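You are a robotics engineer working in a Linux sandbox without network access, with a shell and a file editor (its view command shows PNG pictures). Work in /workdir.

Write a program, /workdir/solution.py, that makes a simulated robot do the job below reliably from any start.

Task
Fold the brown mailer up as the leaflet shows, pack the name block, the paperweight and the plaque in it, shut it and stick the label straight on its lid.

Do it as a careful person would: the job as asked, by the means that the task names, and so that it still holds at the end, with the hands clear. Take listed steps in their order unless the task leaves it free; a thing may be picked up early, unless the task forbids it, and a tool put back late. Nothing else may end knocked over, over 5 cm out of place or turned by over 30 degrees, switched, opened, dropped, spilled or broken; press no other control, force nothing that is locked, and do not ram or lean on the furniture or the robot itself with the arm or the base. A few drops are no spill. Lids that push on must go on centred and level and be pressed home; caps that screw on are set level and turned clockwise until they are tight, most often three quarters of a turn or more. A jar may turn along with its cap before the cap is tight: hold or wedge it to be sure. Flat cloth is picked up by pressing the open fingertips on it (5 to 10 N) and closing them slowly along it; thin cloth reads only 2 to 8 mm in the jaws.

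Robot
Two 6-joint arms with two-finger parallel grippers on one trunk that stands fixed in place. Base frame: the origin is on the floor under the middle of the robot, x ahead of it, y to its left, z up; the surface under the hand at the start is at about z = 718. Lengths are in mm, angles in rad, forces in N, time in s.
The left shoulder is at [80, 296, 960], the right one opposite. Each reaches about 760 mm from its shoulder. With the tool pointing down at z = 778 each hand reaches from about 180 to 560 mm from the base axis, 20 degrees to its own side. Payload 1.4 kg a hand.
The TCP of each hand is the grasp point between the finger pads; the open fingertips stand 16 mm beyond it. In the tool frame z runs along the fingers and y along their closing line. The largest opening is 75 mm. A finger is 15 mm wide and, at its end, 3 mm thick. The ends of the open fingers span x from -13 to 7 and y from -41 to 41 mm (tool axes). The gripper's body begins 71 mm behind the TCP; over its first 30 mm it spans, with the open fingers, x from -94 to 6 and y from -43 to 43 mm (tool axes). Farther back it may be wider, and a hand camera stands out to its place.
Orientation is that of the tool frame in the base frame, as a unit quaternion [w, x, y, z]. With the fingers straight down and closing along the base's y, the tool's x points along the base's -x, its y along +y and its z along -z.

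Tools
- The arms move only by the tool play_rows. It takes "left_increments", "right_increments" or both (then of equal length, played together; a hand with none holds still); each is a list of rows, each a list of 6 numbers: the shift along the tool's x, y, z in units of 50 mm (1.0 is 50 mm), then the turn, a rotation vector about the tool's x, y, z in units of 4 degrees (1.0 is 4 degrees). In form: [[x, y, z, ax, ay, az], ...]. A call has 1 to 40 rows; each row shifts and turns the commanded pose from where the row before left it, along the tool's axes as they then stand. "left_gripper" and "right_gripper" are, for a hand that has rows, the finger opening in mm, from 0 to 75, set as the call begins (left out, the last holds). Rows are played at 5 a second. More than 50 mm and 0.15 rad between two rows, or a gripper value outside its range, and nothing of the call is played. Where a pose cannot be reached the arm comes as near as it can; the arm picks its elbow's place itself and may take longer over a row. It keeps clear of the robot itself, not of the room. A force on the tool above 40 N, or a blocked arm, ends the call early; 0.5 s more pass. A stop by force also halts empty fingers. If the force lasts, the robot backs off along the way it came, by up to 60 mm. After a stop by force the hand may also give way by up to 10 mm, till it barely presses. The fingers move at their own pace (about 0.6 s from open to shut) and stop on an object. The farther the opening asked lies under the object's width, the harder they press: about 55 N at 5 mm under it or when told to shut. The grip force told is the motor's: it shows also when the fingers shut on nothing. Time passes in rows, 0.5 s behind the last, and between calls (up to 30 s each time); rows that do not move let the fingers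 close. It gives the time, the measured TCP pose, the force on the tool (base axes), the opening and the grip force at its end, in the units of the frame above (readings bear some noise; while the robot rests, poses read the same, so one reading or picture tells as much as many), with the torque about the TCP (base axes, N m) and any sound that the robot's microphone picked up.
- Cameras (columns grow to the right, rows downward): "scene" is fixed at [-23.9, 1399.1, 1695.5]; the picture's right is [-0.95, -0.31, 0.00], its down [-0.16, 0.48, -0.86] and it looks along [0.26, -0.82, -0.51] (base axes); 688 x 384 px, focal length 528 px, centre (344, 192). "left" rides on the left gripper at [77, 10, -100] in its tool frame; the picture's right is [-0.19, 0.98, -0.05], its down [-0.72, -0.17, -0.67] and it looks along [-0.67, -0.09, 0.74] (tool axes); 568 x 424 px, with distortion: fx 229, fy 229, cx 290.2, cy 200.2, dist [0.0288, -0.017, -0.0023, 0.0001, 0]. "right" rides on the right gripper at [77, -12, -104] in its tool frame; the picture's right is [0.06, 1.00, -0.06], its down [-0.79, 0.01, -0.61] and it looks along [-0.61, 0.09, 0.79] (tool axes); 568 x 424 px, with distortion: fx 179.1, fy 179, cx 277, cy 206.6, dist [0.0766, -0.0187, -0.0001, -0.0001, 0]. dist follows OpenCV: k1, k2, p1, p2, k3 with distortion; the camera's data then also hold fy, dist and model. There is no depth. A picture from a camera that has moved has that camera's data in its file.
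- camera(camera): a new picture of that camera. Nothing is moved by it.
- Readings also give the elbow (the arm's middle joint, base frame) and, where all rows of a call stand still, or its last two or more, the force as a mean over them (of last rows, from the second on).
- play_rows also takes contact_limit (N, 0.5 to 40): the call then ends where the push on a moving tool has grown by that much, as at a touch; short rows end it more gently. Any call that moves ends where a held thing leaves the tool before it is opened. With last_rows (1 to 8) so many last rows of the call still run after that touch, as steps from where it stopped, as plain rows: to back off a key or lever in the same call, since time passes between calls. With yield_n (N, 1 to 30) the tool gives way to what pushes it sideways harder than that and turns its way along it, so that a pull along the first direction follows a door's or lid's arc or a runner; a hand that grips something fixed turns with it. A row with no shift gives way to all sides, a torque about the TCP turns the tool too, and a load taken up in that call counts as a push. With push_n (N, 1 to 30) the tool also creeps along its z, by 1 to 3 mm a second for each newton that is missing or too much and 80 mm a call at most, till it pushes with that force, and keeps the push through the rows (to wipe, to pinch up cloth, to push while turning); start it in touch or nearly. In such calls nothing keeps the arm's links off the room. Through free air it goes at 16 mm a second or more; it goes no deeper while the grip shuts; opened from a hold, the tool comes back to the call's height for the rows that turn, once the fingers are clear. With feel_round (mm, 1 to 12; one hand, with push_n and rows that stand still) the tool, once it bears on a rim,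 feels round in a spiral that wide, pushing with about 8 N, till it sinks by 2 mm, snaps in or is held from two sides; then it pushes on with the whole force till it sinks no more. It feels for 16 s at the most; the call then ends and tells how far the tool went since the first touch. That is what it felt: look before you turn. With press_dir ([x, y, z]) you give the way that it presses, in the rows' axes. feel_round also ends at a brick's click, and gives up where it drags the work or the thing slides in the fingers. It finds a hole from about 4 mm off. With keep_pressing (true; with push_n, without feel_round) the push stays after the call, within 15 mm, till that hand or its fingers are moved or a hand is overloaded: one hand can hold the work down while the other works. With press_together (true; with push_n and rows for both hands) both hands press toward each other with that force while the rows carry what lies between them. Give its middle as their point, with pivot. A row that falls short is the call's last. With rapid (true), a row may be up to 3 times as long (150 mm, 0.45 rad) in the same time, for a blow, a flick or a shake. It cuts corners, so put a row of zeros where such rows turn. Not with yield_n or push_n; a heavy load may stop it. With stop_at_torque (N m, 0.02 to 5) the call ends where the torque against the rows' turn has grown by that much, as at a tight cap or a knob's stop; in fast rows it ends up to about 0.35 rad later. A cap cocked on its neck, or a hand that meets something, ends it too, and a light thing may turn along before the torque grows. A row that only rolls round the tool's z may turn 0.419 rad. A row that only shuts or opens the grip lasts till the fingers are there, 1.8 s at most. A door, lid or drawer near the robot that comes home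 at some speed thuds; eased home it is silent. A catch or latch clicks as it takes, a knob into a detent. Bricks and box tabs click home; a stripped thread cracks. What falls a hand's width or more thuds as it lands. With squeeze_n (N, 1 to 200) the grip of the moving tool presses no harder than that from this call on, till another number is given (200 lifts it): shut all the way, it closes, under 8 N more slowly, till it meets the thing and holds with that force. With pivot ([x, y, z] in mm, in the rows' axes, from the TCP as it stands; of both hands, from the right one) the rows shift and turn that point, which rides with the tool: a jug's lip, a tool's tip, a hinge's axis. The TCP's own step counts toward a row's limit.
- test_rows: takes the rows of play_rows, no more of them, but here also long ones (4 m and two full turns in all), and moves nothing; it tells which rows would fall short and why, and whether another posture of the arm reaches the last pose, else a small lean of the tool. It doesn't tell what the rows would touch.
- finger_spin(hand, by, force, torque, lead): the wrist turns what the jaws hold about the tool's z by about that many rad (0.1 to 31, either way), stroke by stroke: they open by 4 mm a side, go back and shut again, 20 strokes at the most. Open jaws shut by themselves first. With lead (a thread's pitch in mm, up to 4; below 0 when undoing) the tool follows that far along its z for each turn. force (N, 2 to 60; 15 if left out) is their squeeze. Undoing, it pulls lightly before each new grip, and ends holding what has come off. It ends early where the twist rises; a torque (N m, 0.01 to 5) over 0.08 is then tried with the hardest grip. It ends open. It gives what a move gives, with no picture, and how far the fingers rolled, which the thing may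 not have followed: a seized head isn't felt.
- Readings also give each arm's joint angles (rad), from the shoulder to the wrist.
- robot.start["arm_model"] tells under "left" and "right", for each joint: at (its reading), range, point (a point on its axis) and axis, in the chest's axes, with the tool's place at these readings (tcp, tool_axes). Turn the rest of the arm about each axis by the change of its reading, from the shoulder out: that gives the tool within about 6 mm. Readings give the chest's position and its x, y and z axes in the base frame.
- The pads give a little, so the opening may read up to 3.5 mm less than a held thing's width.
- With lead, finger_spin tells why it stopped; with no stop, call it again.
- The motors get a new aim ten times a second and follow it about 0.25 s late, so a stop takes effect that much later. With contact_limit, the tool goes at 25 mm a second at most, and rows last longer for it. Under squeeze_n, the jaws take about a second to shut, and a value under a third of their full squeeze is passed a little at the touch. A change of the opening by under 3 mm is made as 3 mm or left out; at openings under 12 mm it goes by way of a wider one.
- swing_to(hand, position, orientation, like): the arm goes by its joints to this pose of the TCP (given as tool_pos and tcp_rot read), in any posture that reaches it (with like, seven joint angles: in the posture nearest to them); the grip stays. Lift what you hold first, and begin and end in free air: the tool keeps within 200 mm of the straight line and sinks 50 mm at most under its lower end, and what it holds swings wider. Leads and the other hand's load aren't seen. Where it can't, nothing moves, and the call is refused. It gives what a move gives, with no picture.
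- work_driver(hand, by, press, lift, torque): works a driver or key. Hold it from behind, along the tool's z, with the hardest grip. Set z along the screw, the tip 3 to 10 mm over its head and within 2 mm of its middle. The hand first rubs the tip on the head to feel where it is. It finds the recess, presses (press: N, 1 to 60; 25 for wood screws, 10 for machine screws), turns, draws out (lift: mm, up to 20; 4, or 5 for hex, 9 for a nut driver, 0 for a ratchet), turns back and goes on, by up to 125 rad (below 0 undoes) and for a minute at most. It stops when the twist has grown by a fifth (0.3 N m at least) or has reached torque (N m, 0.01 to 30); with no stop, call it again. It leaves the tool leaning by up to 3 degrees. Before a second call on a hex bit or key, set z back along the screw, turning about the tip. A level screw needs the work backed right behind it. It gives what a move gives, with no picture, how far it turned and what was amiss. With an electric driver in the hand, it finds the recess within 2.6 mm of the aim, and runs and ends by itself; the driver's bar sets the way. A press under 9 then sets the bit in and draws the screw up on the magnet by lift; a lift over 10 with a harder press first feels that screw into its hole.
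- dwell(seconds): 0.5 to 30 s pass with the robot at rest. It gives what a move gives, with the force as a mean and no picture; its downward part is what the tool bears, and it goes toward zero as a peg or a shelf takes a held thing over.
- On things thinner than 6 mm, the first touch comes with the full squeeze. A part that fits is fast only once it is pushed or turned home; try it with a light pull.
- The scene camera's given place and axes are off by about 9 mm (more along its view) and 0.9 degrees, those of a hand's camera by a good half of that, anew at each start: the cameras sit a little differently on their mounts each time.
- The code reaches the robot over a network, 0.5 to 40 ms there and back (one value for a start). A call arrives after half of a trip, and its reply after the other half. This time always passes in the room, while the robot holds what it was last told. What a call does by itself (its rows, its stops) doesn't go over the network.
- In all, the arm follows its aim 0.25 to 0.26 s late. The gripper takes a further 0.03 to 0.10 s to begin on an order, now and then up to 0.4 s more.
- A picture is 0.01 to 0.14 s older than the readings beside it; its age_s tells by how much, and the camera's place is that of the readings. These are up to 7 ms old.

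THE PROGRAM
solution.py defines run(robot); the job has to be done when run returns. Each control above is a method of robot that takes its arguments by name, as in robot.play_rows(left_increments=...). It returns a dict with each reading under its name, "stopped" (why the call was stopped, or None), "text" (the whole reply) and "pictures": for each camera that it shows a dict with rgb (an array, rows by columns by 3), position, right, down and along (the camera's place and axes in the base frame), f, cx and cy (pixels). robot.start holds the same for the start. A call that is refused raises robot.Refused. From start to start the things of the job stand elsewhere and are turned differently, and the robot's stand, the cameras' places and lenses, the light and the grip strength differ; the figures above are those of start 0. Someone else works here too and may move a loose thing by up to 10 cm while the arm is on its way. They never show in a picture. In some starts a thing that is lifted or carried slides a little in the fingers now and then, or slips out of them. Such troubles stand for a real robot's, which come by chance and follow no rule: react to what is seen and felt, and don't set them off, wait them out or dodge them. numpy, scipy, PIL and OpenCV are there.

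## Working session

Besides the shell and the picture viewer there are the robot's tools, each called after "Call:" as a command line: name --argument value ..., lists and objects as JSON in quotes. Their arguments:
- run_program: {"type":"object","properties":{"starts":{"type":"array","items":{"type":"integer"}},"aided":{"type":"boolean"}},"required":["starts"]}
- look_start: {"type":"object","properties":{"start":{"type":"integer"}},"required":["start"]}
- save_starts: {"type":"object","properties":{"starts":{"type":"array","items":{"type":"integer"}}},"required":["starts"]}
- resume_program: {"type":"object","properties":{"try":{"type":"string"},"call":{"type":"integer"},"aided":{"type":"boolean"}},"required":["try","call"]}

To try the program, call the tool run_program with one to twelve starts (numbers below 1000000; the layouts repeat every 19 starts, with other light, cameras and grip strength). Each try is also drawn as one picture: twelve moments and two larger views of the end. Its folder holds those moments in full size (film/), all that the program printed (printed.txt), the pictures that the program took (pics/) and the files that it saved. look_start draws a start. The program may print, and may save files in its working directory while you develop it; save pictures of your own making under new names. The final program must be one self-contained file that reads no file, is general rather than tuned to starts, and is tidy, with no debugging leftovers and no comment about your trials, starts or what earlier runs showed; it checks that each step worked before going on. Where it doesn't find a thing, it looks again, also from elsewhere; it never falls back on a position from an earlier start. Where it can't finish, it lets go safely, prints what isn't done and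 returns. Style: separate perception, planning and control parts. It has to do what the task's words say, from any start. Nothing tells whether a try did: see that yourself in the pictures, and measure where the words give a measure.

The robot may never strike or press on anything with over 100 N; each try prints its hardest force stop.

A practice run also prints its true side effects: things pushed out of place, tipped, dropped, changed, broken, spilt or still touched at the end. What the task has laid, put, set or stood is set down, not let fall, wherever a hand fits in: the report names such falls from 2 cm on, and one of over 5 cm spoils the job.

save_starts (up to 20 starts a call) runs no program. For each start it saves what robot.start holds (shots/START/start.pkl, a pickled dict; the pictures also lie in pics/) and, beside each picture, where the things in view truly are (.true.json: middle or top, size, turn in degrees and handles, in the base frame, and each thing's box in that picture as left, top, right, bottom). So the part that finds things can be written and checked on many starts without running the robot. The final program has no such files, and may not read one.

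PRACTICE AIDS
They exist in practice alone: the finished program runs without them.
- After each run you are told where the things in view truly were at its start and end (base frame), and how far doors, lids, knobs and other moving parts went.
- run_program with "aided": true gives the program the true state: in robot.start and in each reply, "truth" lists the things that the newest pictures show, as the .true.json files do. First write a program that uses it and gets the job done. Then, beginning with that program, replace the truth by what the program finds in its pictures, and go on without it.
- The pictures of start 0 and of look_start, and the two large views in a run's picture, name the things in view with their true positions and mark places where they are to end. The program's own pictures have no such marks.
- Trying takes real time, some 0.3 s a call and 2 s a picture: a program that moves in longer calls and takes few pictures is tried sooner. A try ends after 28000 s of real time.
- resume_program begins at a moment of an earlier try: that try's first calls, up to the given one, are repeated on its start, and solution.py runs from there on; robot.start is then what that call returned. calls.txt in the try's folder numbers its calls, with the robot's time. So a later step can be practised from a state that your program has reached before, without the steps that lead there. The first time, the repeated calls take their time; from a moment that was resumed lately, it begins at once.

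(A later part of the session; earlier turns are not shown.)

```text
truly, at the start (base frame, mm): brown mailer middle [326.0, -6.0, 712.0], turned -51.0 degrees; name block middle [236.0, 461.0, 720.0], turned 154.0 degrees; brown mailer inside top [329.0, -3.0, 714.0], turned -51.0 degrees; paperweight middle [545.0, 282.0, 719.0], turned 81.0 degrees; plaque middle [437.0, 247.0, 719.0], turned -67.0 degrees; label middle [526.0, -283.0, 786.0], turned -121.0 degrees; brown mailer front wall middle [263.0, -56.0, 712.0], turned to 0.0 degrees (shut 90.0, open 0.0); brown mailer left lid wing middle [392.0, 171.0, 712.0], turned to 0.0 degrees (shut 90.0, open 0.0); brown mailer left back ear middle [321.0, 129.0, 712.0], turned to 0.0 degrees (shut 90.0, open 0.0); brown mailer left front ear middle [196.0, 29.0, 712.0], turned to -0.0 degrees (shut 90.0, open 0.0); brown mailer right front ear middle [331.0, -140.0, 712.0], turned to -0.0 degrees (shut 90.0, open 0.0); brown mailer left inner wall middle [216.0, 133.0, 712.0], turned to 0.0 degrees (shut 90.0, open 0.0); brown mailer left wall top middle [235.0, 109.0, 712.0], turned to 0.0 degrees (shut 90.0, open 0.0); brown mailer left outer wall middle [254.0, 85.0, 712.0], turned to -0.0 degrees (shut 90.0, open 0.0); brown mailer right outer wall middle [398.0, -96.0, 712.0], turned to -0.0 degrees (shut 90.0, open 0.0); brown mailer back wall middle [390.0, 45.0, 712.0], turned to -0.0 degrees (shut 90.0, open 0.0)
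truly, at the end (base frame, mm): label middle [373.0, 60.0, 767.0], turned -90.0 degrees; brown mailer left wall top middle [371.0, 167.0, 768.0], turned to 89.8 degrees (shut 90.0, open 0.0); brown mailer left outer wall middle [371.0, 171.0, 740.0], turned to 89.5 degrees (shut 90.0, open 0.0); brown mailer left inner wall middle [371.0, 164.0, 741.0], turned to 89.5 degrees (shut 90.0, open 0.0); brown mailer left lid wing middle [372.0, 155.0, 746.0], turned to 102.0 degrees (shut 90.0, open 0.0); brown mailer lid middle [372.0, 82.0, 765.0], turned to 91.4 degrees (shut 90.0, open 0.0); brown mailer front wall middle [318.0, 82.0, 740.0], turned to 89.3 degrees (shut 90.0, open 0.0); label feeder middle [563.0, -305.0, 748.0], turned -121.0 degrees; brown mailer back wall middle [425.0, 82.0, 740.0], turned to 91.1 degrees (shut 90.0, open 0.0); brown mailer right wall top middle [372.0, -3.0, 768.0], turned to 88.1 degrees (shut 90.0, open 0.0)
truly, parts that move: brown mailer front wall turns from 90 (shut) to 0 (open) degrees: 0 at the start, 0 to 148.6 on the way, 89.3 at the end; brown mailer left lid wing turns from 90 (shut) to 0 (open) degrees: 0 at the start, -0.3 to 171.2 on the way, 102 at the end; brown mailer left back ear turns from 90 (shut) to 0 (open) degrees: 0 at the start, -29.5 to 150 on the way, 89.5 at the end; brown mailer left front ear turns from 90 (shut) to 0 (open) degrees: -0 at the start, -36.2 to 155 on the way, 89.5 at the end; brown mailer right front ear turns from 90 (shut) to 0 (open) degrees: -0 at the start, -36.2 to 150.6 on the way, 89.5 at the end; brown mailer left inner wall turns from 90 (shut) to 0 (open) degrees: 0 at the start, 0 to 110.2 on the way, 89.5 at the end; brown mailer left wall top turns from 90 (shut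) to 0 (open) degrees: 0 at the start, 0 to 105.1 on the way, 89.8 at the end; brown mailer left outer wall turns from 90 (shut) to 0 (open) degrees: -0 at the start, -0 to 90.5 on the way, 89.5 at the end

start 627: the program ran to its end; ended at 2237 s after 1005 calls; force stops 0; side effects: none; picture: runs/148_start627/film.png
truly, at the start (base frame, mm): brown mailer middle [348.0, 55.0, 719.0], turned -104.0 degrees; name block middle [280.0, 279.0, 727.0], turned -32.0 degrees; brown mailer inside top [352.0, 54.0, 721.0], turned -104.0 degrees; paperweight middle [506.0, 215.0, 726.0], turned 172.0 degrees; plaque middle [595.0, 267.0, 726.0], turned -151.0 degrees; label middle [557.0, -175.0, 793.0], turned -118.0 degrees; brown mailer right front ear middle [244.0, -30.0, 719.0], turned to -0.0 degrees (shut 90.0, open 0.0); brown mailer right outer wall middle [319.0, -58.0, 719.0], turned to -0.0 degrees (shut 90.0, open 0.0); brown mailer right wall top middle [312.0, -88.0, 719.0], turned to 0.0 degrees (shut 90.0, open 0.0); brown mailer front wall middle [270.0, 75.0, 719.0], turned to 0.0 degrees (shut 90.0, open 0.0); brown mailer right inner wall middle [304.0, -117.0, 719.0], turned to 0.0 degrees (shut 90.0, open 0.0); brown mailer right back ear middle [398.0, -70.0, 719.0], turned to 0.0 degrees (shut 90.0, open 0.0); brown mailer left inner wall middle [392.0, 226.0, 719.0], turned to 0.0 degrees (shut 90.0, open 0.0); brown mailer back wall middle [427.0, 35.0, 719.0], turned to -0.0 degrees (shut 90.0, open 0.0); brown mailer left wall top middle [385.0, 197.0, 719.0], turned to 0.0 degrees (shut 90.0, open 0.0); brown mailer left front ear middle [298.0, 179.0, 719.0], turned to -0.0 degrees (shut 90.0, open 0.0)
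truly, at the end (base frame, mm): label middle [387.0, -87.0, 774.0], turned -82.0 degrees; brown mailer right wall top middle [398.0, -151.0, 774.0], turned to 93.6 degrees (shut 90.0, open 0.0); brown mailer right outer wall middle [398.0, -154.0, 747.0], turned to 89.5 degrees (shut 90.0, open 0.0); brown mailer right lid wing middle [397.0, -142.0, 752.0], turned to 92.1 degrees (shut 90.0, open 0.0); brown mailer right inner wall middle [397.0, -147.0, 747.0], turned to 85.6 degrees (shut 90.0, open 0.0); brown mailer front wall middle [332.0, -74.0, 746.0], turned to 89.3 degrees (shut 90.0, open 0.0); brown mailer lid middle [386.0, -67.0, 772.0], turned to 91.3 degrees (shut 90.0, open 0.0); brown mailer tuck flap middle [335.0, -74.0, 746.0], turned to 88.2 degrees (shut 90.0, open 0.0); brown mailer left wall top middle [373.0, 18.0, 774.0], turned to 92.2 degrees (shut 90.0, open 0.0); brown mailer back wall middle [438.0, -59.0, 747.0], turned to 91.2 degrees (shut 90.0, open 0.0); brown mailer left outer wall middle [373.0, 21.0, 747.0], turned to 89.5 degrees (shut 90.0, open 0.0)
truly, parts that move: brown mailer right front ear turns from 90 (shut) to 0 (open) degrees: -0 at the start, -29.8 to 151.1 on the way, 89.5 at the end; brown mailer right outer wall turns from 90 (shut) to 0 (open) degrees: -0 at the start, -0 to 90.5 on the way, 89.5 at the end; brown mailer right wall top turns from 90 (shut) to 0 (open) degrees: 0 at the start, 0 to 106.8 on the way, 93.6 at the end; brown mailer front wall turns from 90 (shut) to 0 (open) degrees: 0 at the start, 0 to 147.2 on the way, 89.3 at the end; brown mailer right inner wall turns from 90 (shut) to 0 (open) degrees: 0 at the start, -0.6 to 111.1 on the way, 85.6 at the end; brown mailer right back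 ear turns from 90 (shut) to 0 (open) degrees: 0 at the start, -37.5 to 145.5 on the way, 89.5 at the end; brown mailer left inner wall turns from 90 (shut) to 0 (open) degrees: 0 at the start, 0 to 111 on the way, 87.1 at the end; brown mailer back wall turns from 90 (shut) to 0 (open) degrees: -0 at the start, -0 to 148.9 on the way, 91.2 at the end

start 628: the program ran to its end; ended at 2560 s after 1131 calls; force stops 0; side effects: none; picture: runs/148_start628/film.png
truly, at the start (base frame, mm): brown mailer middle [268.0, 51.0, 714.0], turned -99.0 degrees; name block middle [263.0, 327.0, 722.0], turned -121.0 degrees; brown mailer inside top [272.0, 50.0, 716.0], turned -99.0 degrees; paperweight middle [461.0, 191.0, 721.0], turned -138.0 degrees; plaque middle [355.0, 290.0, 721.0], turned -44.0 degrees; label middle [353.0, -410.0, 788.0], turned -89.0 degrees; brown mailer right back ear middle [330.0, -68.0, 714.0], turned to 0.0 degrees (shut 90.0, open 0.0); brown mailer right outer wall middle [250.0, -64.0, 714.0], turned to -0.0 degrees (shut 90.0, open 0.0); brown mailer right wall top middle [246.0, -94.0, 714.0], turned to 0.0 degrees (shut 90.0, open 0.0); brown mailer right lid wing middle [413.0, -69.0, 714.0], turned to 0.0 degrees (shut 90.0, open 0.0); brown mailer right inner wall middle [241.0, -124.0, 714.0], turned to 0.0 degrees (shut 90.0, open 0.0); brown mailer back wall middle [348.0, 39.0, 714.0], turned to -0.0 degrees (shut 90.0, open 0.0); brown mailer lid middle [427.0, 27.0, 714.0], turned to -0.0 degrees (shut 90.0, open 0.0); brown mailer right front ear middle [173.0, -44.0, 714.0], turned to -0.0 degrees (shut 90.0, open 0.0); brown mailer front wall middle [188.0, 63.0, 714.0], turned to 0.0 degrees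 (shut 90.0, open 0.0); brown mailer tuck flap middle [501.0, 15.0, 714.0], turned to -0.0 degrees (shut 90.0, open 0.0)
truly, at the end (base frame, mm): brown mailer inside top [387.0, -59.0, 716.0], turned -70.0 degrees; label middle [392.0, -78.0, 769.0], turned -70.0 degrees; label feeder middle [396.0, -409.0, 750.0], turned -89.0 degrees; brown mailer right wall top middle [412.0, -140.0, 769.0], turned to 92.8 degrees (shut 90.0, open 0.0); brown mailer right outer wall middle [413.0, -144.0, 742.0], turned to 89.5 degrees (shut 90.0, open 0.0); brown mailer right lid wing middle [409.0, -131.0, 747.0], turned to 95.5 degrees (shut 90.0, open 0.0); brown mailer right inner wall middle [411.0, -137.0, 742.0], turned to 86.5 degrees (shut 90.0, open 0.0); brown mailer front wall middle [332.0, -79.0, 741.0], turned to 89.4 degrees (shut 90.0, open 0.0); brown mailer tuck flap middle [335.0, -78.0, 740.0], turned to 88.0 degrees (shut 90.0, open 0.0); brown mailer lid middle [384.0, -60.0, 767.0], turned to 91.5 degrees (shut 90.0, open 0.0); brown mailer left wall top middle [354.0, 20.0, 769.0], turned to 93.3 degrees (shut 90.0, open 0.0); brown mailer left outer wall middle [353.0, 23.0, 742.0], turned to 89.5 degrees (shut 90.0, open 0.0); brown mailer left inner wall middle [355.0, 16.0, 742.0], turned to 85.9 degrees (shut 90.0, open 0.0); brown mailer left lid wing middle [358.0, 11.0, 747.0], turned to 95.3 degrees (shut 90.0, open 0.0)
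truly, parts that move: brown mailer right back ear turns from 90 (shut) to 0 (open) degrees: 0 at the start, -37 to 145.2 on the way, 89.5 at the end; brown mailer right outer wall turns from 90 (shut) to 0 (open) degrees: -0 at the start, -0 to 90.5 on the way, 89.5 at the end; brown mailer right wall top turns from 90 (shut) to 0 (open) degrees: 0 at the start, -0.2 to 107 on the way, 92.8 at the end; brown mailer right lid wing turns from 90 (shut) to 0 (open) degrees: 0 at the start, -0.2 to 161.3 on the way, 95.5 at the end; brown mailer right inner wall turns from 90 (shut) to 0 (open) degrees: 0 at the start, 0 to 111.2 on the way, 86.5 at the end; brown mailer back wall turns from 90 (shut) to 0 (open) degrees: -0 at the start, -0 to 148.8 on the way, 91.1 at the end; brown mailer lid turns from 90 (shut) to 0 (open) degrees: -0 at the start, -58.2 to 91.5 on the way, 91.5 at the end; brown mailer right front ear turns from 90 (shut) to 0 (open) degrees: -0 at the start, -27.9 to 148.3 on the way, 89.5 at the end

start 629: the program ran to its end; ended at 2761 s after 1206 calls; force stops 1, the hardest at 40 N; side effects: none; picture: runs/148_start629/film.png
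truly, at the start (base frame, mm): brown mailer middle [346.0, 165.0, 723.0], turned -51.0 degrees; name block middle [196.0, 552.0, 731.0], turned 126.0 degrees; brown mailer inside top [349.0, 167.0, 725.0], turned -51.0 degrees; paperweight middle [304.0, 385.0, 730.0], turned -175.0 degrees; plaque middle [305.0, 564.0, 730.0], turned 176.0 degrees; label middle [355.0, -132.0, 797.0], turned -42.0 degrees; brown mailer left inner wall middle [236.0, 303.0, 723.0], turned to 0.0 degrees (shut 90.0, open 0.0); brown mailer left wall top middle [254.0, 280.0, 723.0], turned to 0.0 degrees (shut 90.0, open 0.0); brown mailer right front ear middle [351.0, 30.0, 723.0], turned to -0.0 degrees (shut 90.0, open 0.0); brown mailer front wall middle [283.0, 114.0, 723.0], turned to 0.0 degrees (shut 90.0, open 0.0); brown mailer left outer wall middle [274.0, 255.0, 723.0], turned to -0.0 degrees (shut 90.0, open 0.0); brown mailer left back ear middle [341.0, 299.0, 723.0], turned to 0.0 degrees (shut 90.0, open 0.0); label feeder middle [384.0, -100.0, 759.0], turned -42.0 degrees; brown mailer left front ear middle [216.0, 200.0, 723.0], turned to -0.0 degrees (shut 90.0, open 0.0); brown mailer right outer wall middle [418.0, 74.0, 723.0], turned to -0.0 degrees (shut 90.0, open 0.0); brown mailer right wall top middle [437.0, 50.0, 723.0], turned to 0.0 degrees (shut 90.0, open 0.0)
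truly, at the end (base frame, mm): label middle [495.0, 84.0, 778.0], turned -60.0 degrees; brown mailer left wall top middle [437.0, 174.0, 778.0], turned to 94.2 degrees (shut 90.0, open 0.0); brown mailer left outer wall middle [436.0, 177.0, 751.0], turned to 89.5 degrees (shut 90.0, open 0.0); brown mailer left lid wing middle [443.0, 167.0, 756.0], turned to 92.8 degrees (shut 90.0, open 0.0); brown mailer left inner wall middle [439.0, 171.0, 751.0], turned to 85.1 degrees (shut 90.0, open 0.0); label feeder middle [384.0, -100.0, 759.0], turned -42.0 degrees; brown mailer lid middle [481.0, 101.0, 776.0], turned to 91.5 degrees (shut 90.0, open 0.0); brown mailer front wall middle [434.0, 73.0, 750.0], turned to 89.4 degrees (shut 90.0, open 0.0); brown mailer tuck flap middle [437.0, 75.0, 750.0], turned to 88.0 degrees (shut 90.0, open 0.0); brown mailer back wall middle [526.0, 128.0, 751.0], turned to 91.1 degrees (shut 90.0, open 0.0)
truly, parts that move: brown mailer left inner wall turns from 90 (shut) to 0 (open) degrees: 0 at the start, 0 to 106 on the way, 85.1 at the end; brown mailer left wall top turns from 90 (shut) to 0 (open) degrees: 0 at the start, 0 to 109.2 on the way, 94.2 at the end; brown mailer right front ear turns from 90 (shut) to 0 (open) degrees: -0 at the start, -25.2 to 148.4 on the way, 89.5 at the end; brown mailer front wall turns from 90 (shut) to 0 (open) degrees: 0 at the start, 0 to 145.2 on the way, 89.4 at the end; brown mailer left outer wall turns from 90 (shut) to 0 (open) degrees: -0 at the start, -0 to 90.5 on the way, 89.5 at the end; brown mailer left back ear turns from 90 (shut) to 0 (open) degrees: 0 at the start, -45.2 to 144.4 on the way, 89.5 at the end; brown mailer left front ear turns from 90 (shut) to 0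 (open) degrees: -0 at the start, -25.2 to 153.7 on the way, 89.5 at the end; brown mailer right outer wall turns from 90 (shut) to 0 (open) degrees: -0 at the start, -0 to 91.1 on the way, 89.5 at the end

start 630: the program ran to its end; ended at 2358 s after 1023 calls; force stops 1, the hardest at 40 N; side effects: none; picture: runs/148_start630/film.png
truly, at the start (base frame, mm): brown mailer middle [435.0, -40.0, 731.0], turned -28.0 degrees; name block middle [375.0, 213.0, 738.0], turned 95.0 degrees; brown mailer inside top [437.0, -36.0, 732.0], turned -28.0 degrees; paperweight middle [597.0, 316.0, 737.0], turned -91.0 degrees; plaque middle [504.0, 346.0, 737.0], turned 166.0 degrees; label middle [477.0, -305.0, 805.0], turned -62.0 degrees; brown mailer left front ear middle [302.0, -60.0, 731.0], turned to -0.0 degrees (shut 90.0, open 0.0); brown mailer left outer wall middle [333.0, 14.0, 731.0], turned to -0.0 degrees (shut 90.0, open 0.0); brown mailer front wall middle [398.0, -111.0, 731.0], turned to 0.0 degrees (shut 90.0, open 0.0); brown mailer left wall top middle [305.0, 29.0, 731.0], turned to 0.0 degrees (shut 90.0, open 0.0); brown mailer left inner wall middle [278.0, 43.0, 731.0], turned to 0.0 degrees (shut 90.0, open 0.0); brown mailer left lid wing middle [424.0, 148.0, 731.0], turned to 0.0 degrees (shut 90.0, open 0.0); brown mailer left back ear middle [376.0, 81.0, 731.0], turned to 0.0 degrees (shut 90.0, open 0.0); brown mailer back wall middle [473.0, 32.0, 731.0], turned to -0.0 degrees (shut 90.0, open 0.0); brown mailer tuck flap middle [545.0, 169.0, 731.0], turned to -0.0 degrees (shut 90.0, open 0.0); brown mailer right front ear middle [494.0, -160.0, 731.0], turned to -0.0 degrees (shut 90.0, open 0.0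)
truly, at the end (base frame, mm): label middle [437.0, 26.0, 786.0], turned -62.0 degrees; brown mailer left wall top middle [383.0, 118.0, 786.0], turned to 93.8 degrees (shut 90.0, open 0.0); label feeder middle [515.0, -284.0, 767.0], turned -62.0 degrees; brown mailer left outer wall middle [381.0, 121.0, 759.0], turned to 89.5 degrees (shut 90.0, open 0.0); brown mailer left inner wall middle [384.0, 114.0, 759.0], turned to 85.7 degrees (shut 90.0, open 0.0); brown mailer left lid wing middle [389.0, 107.0, 764.0], turned to 102.0 degrees (shut 90.0, open 0.0); brown mailer lid middle [424.0, 43.0, 784.0], turned to 91.5 degrees (shut 90.0, open 0.0); brown mailer back wall middle [470.0, 68.0, 759.0], turned to 91.1 degrees (shut 90.0, open 0.0); brown mailer front wall middle [376.0, 17.0, 758.0], turned to 89.4 degrees (shut 90.0, open 0.0); brown mailer tuck flap middle [378.0, 19.0, 757.0], turned to 88.0 degrees (shut 90.0, open 0.0)
truly, parts that move: brown mailer left front ear turns from 90 (shut) to 0 (open) degrees: -0 at the start, -28 to 152 on the way, 89.5 at the end; brown mailer left outer wall turns from 90 (shut) to 0 (open) degrees: -0 at the start, -0 to 90.5 on the way, 89.5 at the end; brown mailer front wall turns from 90 (shut) to 0 (open) degrees: 0 at the start, 0 to 146.8 on the way, 89.4 at the end; brown mailer left wall top turns from 90 (shut) to 0 (open) degrees: 0 at the start, 0 to 107.1 on the way, 93.8 at the end; brown mailer left inner wall turns from 90 (shut) to 0 (open) degrees: 0 at the start, 0 to 110.8 on the way, 85.7 at the end; brown mailer left lid wing turns from 90 (shut) to 0 (open) degrees: 0 at the start, 0 to 171.2 on the way, 102 at the end; brown mailer left back ear turns from 90 (shut) to 0 (open)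 degrees: 0 at the start, -49.8 to 147.7 on the way, 89.5 at the end; brown mailer back wall turns from 90 (shut) to 0 (open) degrees: -0 at the start, -0 to 152.1 on the way, 91.1 at the end

start 631: the program ran to its end; ended at 2501 s after 1092 calls; force stops 1, the hardest at 40 N; side effects: none; picture: runs/148_start631/film.png
truly, at the start (base frame, mm): brown mailer middle [338.0, 125.0, 726.0], turned -86.0 degrees; name block middle [283.0, 359.0, 733.0], turned -179.0 degrees; brown mailer inside top [342.0, 126.0, 727.0], turned -86.0 degrees; paperweight middle [490.0, 408.0, 732.0], turned 7.0 degrees; plaque middle [638.0, 377.0, 732.0], turned -77.0 degrees; label middle [514.0, -128.0, 800.0], turned -102.0 degrees; brown mailer right front ear middle [267.0, 11.0, 726.0], turned to -0.0 degrees (shut 90.0, open 0.0); brown mailer front wall middle [258.0, 119.0, 726.0], turned to 0.0 degrees (shut 90.0, open 0.0); brown mailer right outer wall middle [347.0, 10.0, 726.0], turned to -0.0 degrees (shut 90.0, open 0.0); brown mailer right wall top middle [350.0, -21.0, 726.0], turned to 0.0 degrees (shut 90.0, open 0.0); brown mailer right inner wall middle [352.0, -51.0, 726.0], turned to 0.0 degrees (shut 90.0, open 0.0); brown mailer right back ear middle [426.0, 24.0, 726.0], turned to 0.0 degrees (shut 90.0, open 0.0); brown mailer back wall middle [419.0, 132.0, 726.0], turned to -0.0 degrees (shut 90.0, open 0.0); brown mailer left front ear middle [251.0, 227.0, 726.0], turned to -0.0 degrees (shut 90.0, open 0.0); brown mailer left outer wall middle [329.0, 241.0, 726.0], turned to -0.0 degrees (shut 90.0, open 0.0); brown mailer left inner wall middle [325.0, 302.0, 726.0], turned to 0.0 degrees (shut 90.0, open 0.0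)
truly, at the end (base frame, mm): label middle [369.0, 13.0, 781.0], turned -111.0 degrees; brown mailer left wall top middle [405.0, 115.0, 781.0], turned to 94.4 degrees (shut 90.0, open 0.0); brown mailer left outer wall middle [406.0, 118.0, 754.0], turned to 89.5 degrees (shut 90.0, open 0.0); brown mailer left lid wing middle [403.0, 106.0, 759.0], turned to 93.7 degrees (shut 90.0, open 0.0); brown mailer left inner wall middle [404.0, 112.0, 753.0], turned to 85.2 degrees (shut 90.0, open 0.0); brown mailer right wall top middle [345.0, -44.0, 781.0], turned to 90.6 degrees (shut 90.0, open 0.0); brown mailer front wall middle [325.0, 54.0, 753.0], turned to 89.4 degrees (shut 90.0, open 0.0); brown mailer tuck flap middle [328.0, 53.0, 752.0], turned to 88.0 degrees (shut 90.0, open 0.0); brown mailer lid middle [376.0, 35.0, 779.0], turned to 91.5 degrees (shut 90.0, open 0.0); brown mailer right outer wall middle [344.0, -47.0, 754.0], turned to 89.5 degrees (shut 90.0, open 0.0); brown mailer right inner wall middle [346.0, -41.0, 754.0], turned to 88.6 degrees (shut 90.0, open 0.0); brown mailer right lid wing middle [350.0, -33.0, 759.0], turned to 102.0 degrees (shut 90.0, open 0.0)
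truly, parts that move: brown mailer right front ear turns from 90 (shut) to 0 (open) degrees: -0 at the start, -27.9 to 149.6 on the way, 89.5 at the end; brown mailer front wall turns from 90 (shut) to 0 (open) degrees: 0 at the start, 0 to 146.5 on the way, 89.4 at the end; brown mailer right outer wall turns from 90 (shut) to 0 (open) degrees: -0 at the start, -0 to 90.5 on the way, 89.5 at the end; brown mailer right wall top turns from 90 (shut) to 0 (open) degrees: 0 at the start, -0.2 to 98.8 on the way, 90.6 at the end; brown mailer right inner wall turns from 90 (shut) to 0 (open) degrees: 0 at the start, 0 to 109.8 on the way, 88.6 at the end; brown mailer right back ear turns from 90 (shut) to 0 (open) degrees: 0 at the start, -51.8 to 146.8 on the way, 89.5 at the end; brown mailer back wall turns from 90 (shut) to 0 (open) degrees: -0 at the start, -0 to 152.6 on the way, 91.1 at the end; brown mailer left front ear turns from 90 (shut) to 0 (open) degrees: -0 at the start, -27.9 to 152 on the way, 89.5 at the end
```

```bash
cd /workdir; python tools/ends.py 148; cmp solution.py dev/built_148.py && cmp solution.py runs/148_start620/solution.py && echo same; cat runs/148_start*/printed.txt | wc -c; python - <<'E'
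import numpy as np
# label yaw, lid middle, left wall top middle (true values from the run's report)
D={620:(-60,(467,104),(423,178)),621:(-101,(363,104),(378,188)),622:(-72,(438,-88),(384,74)),623:(-72,(463,-62),(410,100)),624:(-82,(422,-189),(397,-21)),625:(-71,(431,-100),(373,60)),626:(-90,(372,-3),(371,167)),627:(-82,(398,-151),(373,18)),628:(-70,(412,-140),(354,20)),629:(-60,(481,101),(437,174)),630:(-62,(424,43),(383,118)),631:(-111,(345,-44),(405,115))}
print({k:round(float(l-np.degrees(np.arctan2(a[1]-b[1],a[0]-b[0]))),1) for k,(l,a,b) in D.items()})
E
grep -n "#" solution.py | grep -v "# ====" | cut -c1-150; python -m pyflakes solution.py 2>&1 | head
```

```text
same
0
{620: -0.7, 621: -0.9, 622: -0.4, 623: -0.1, 624: -0.5, 625: -0.9, 626: -0.3, 627: -0.4, 628: 0.1, 629: -1.1, 630: -0.7, 631: -0.3}
19:# Geometry (mm, N; angles in degrees, but joint angles and rotation vectors in rad)
143:# Model of the robot
240:# Model of the mailer: origin in the middle of its floor, x to its right, y toward its lid
370:# Perception: single pictures
491:# Perception: a wide search for the mailer's shape, which is its place (x, y, yaw) followed by its folds
635:# Perception: the errors of the arms, the mailer's place and its folds, in one Kalman filter
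638:# For each arm: 6 joint offsets, 4 sags, shift and turn of its base, shift and turn of its camera.
841:# Perception: the table, the leaflet, the label feeder and the things to be packed
1108:# Planning: ways for one arm
1164:# Control: moving the arms
1312:# Control: looking round, and working in a thing's frame
1622:# Control: what a hand does to the mailer, in the mailer's frame and for its right side
1992:# Control: what a hand does with an item or the label, in that thing's frame or the mailer's
2094:# Planning: the steps of the job, and the ways in which each can be done
2099:# For each item: its spot in the mailer, the closing direction, the lean, and the cameras' sides with tilts.
2247:# Planning: where the mailer has to lie for each step, and how it gets there
2539:# The job
python3.13: No module named pyflakes
```

View /workdir/v/a.png

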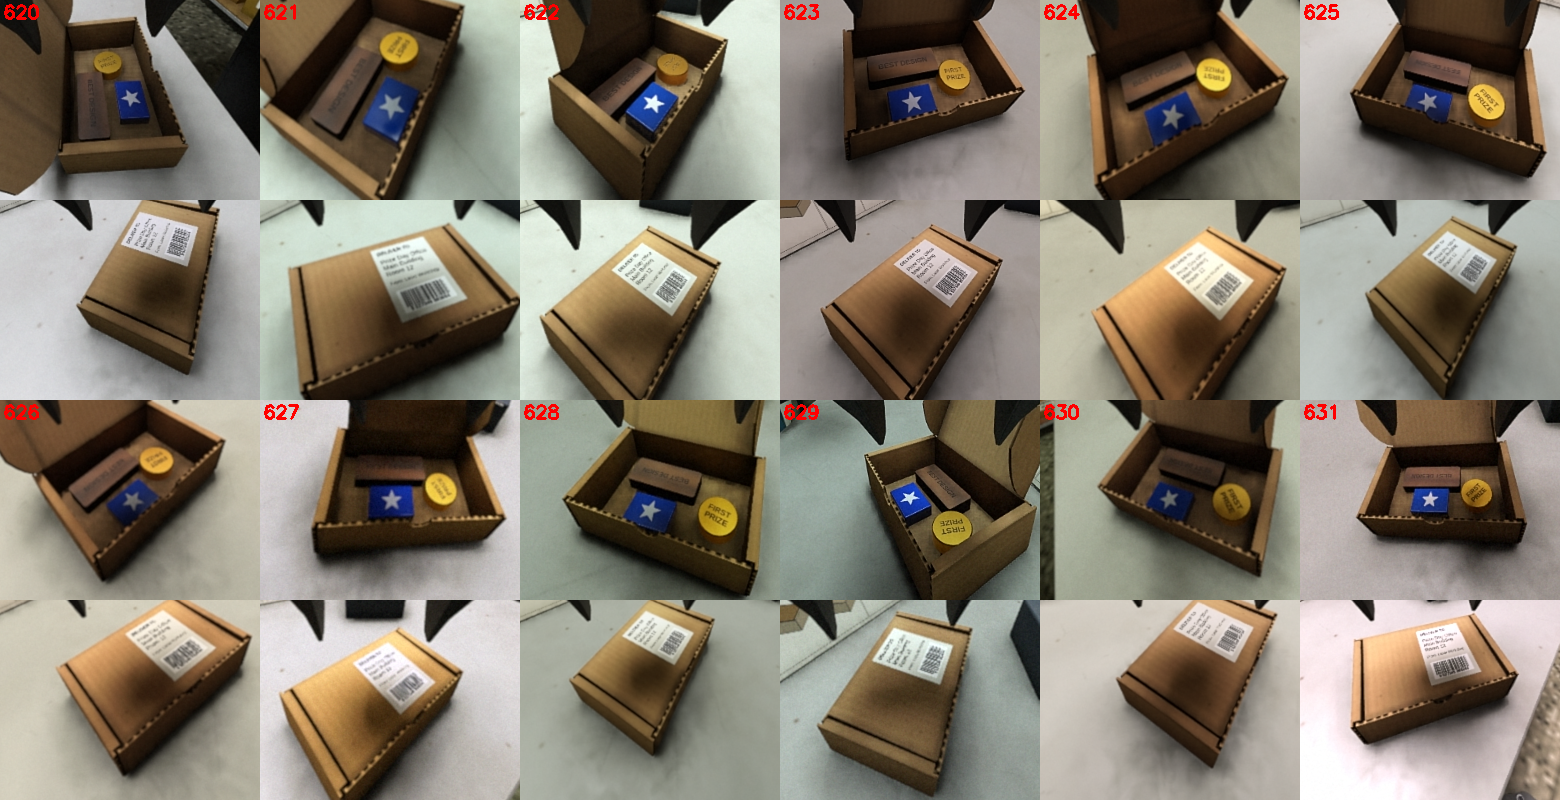

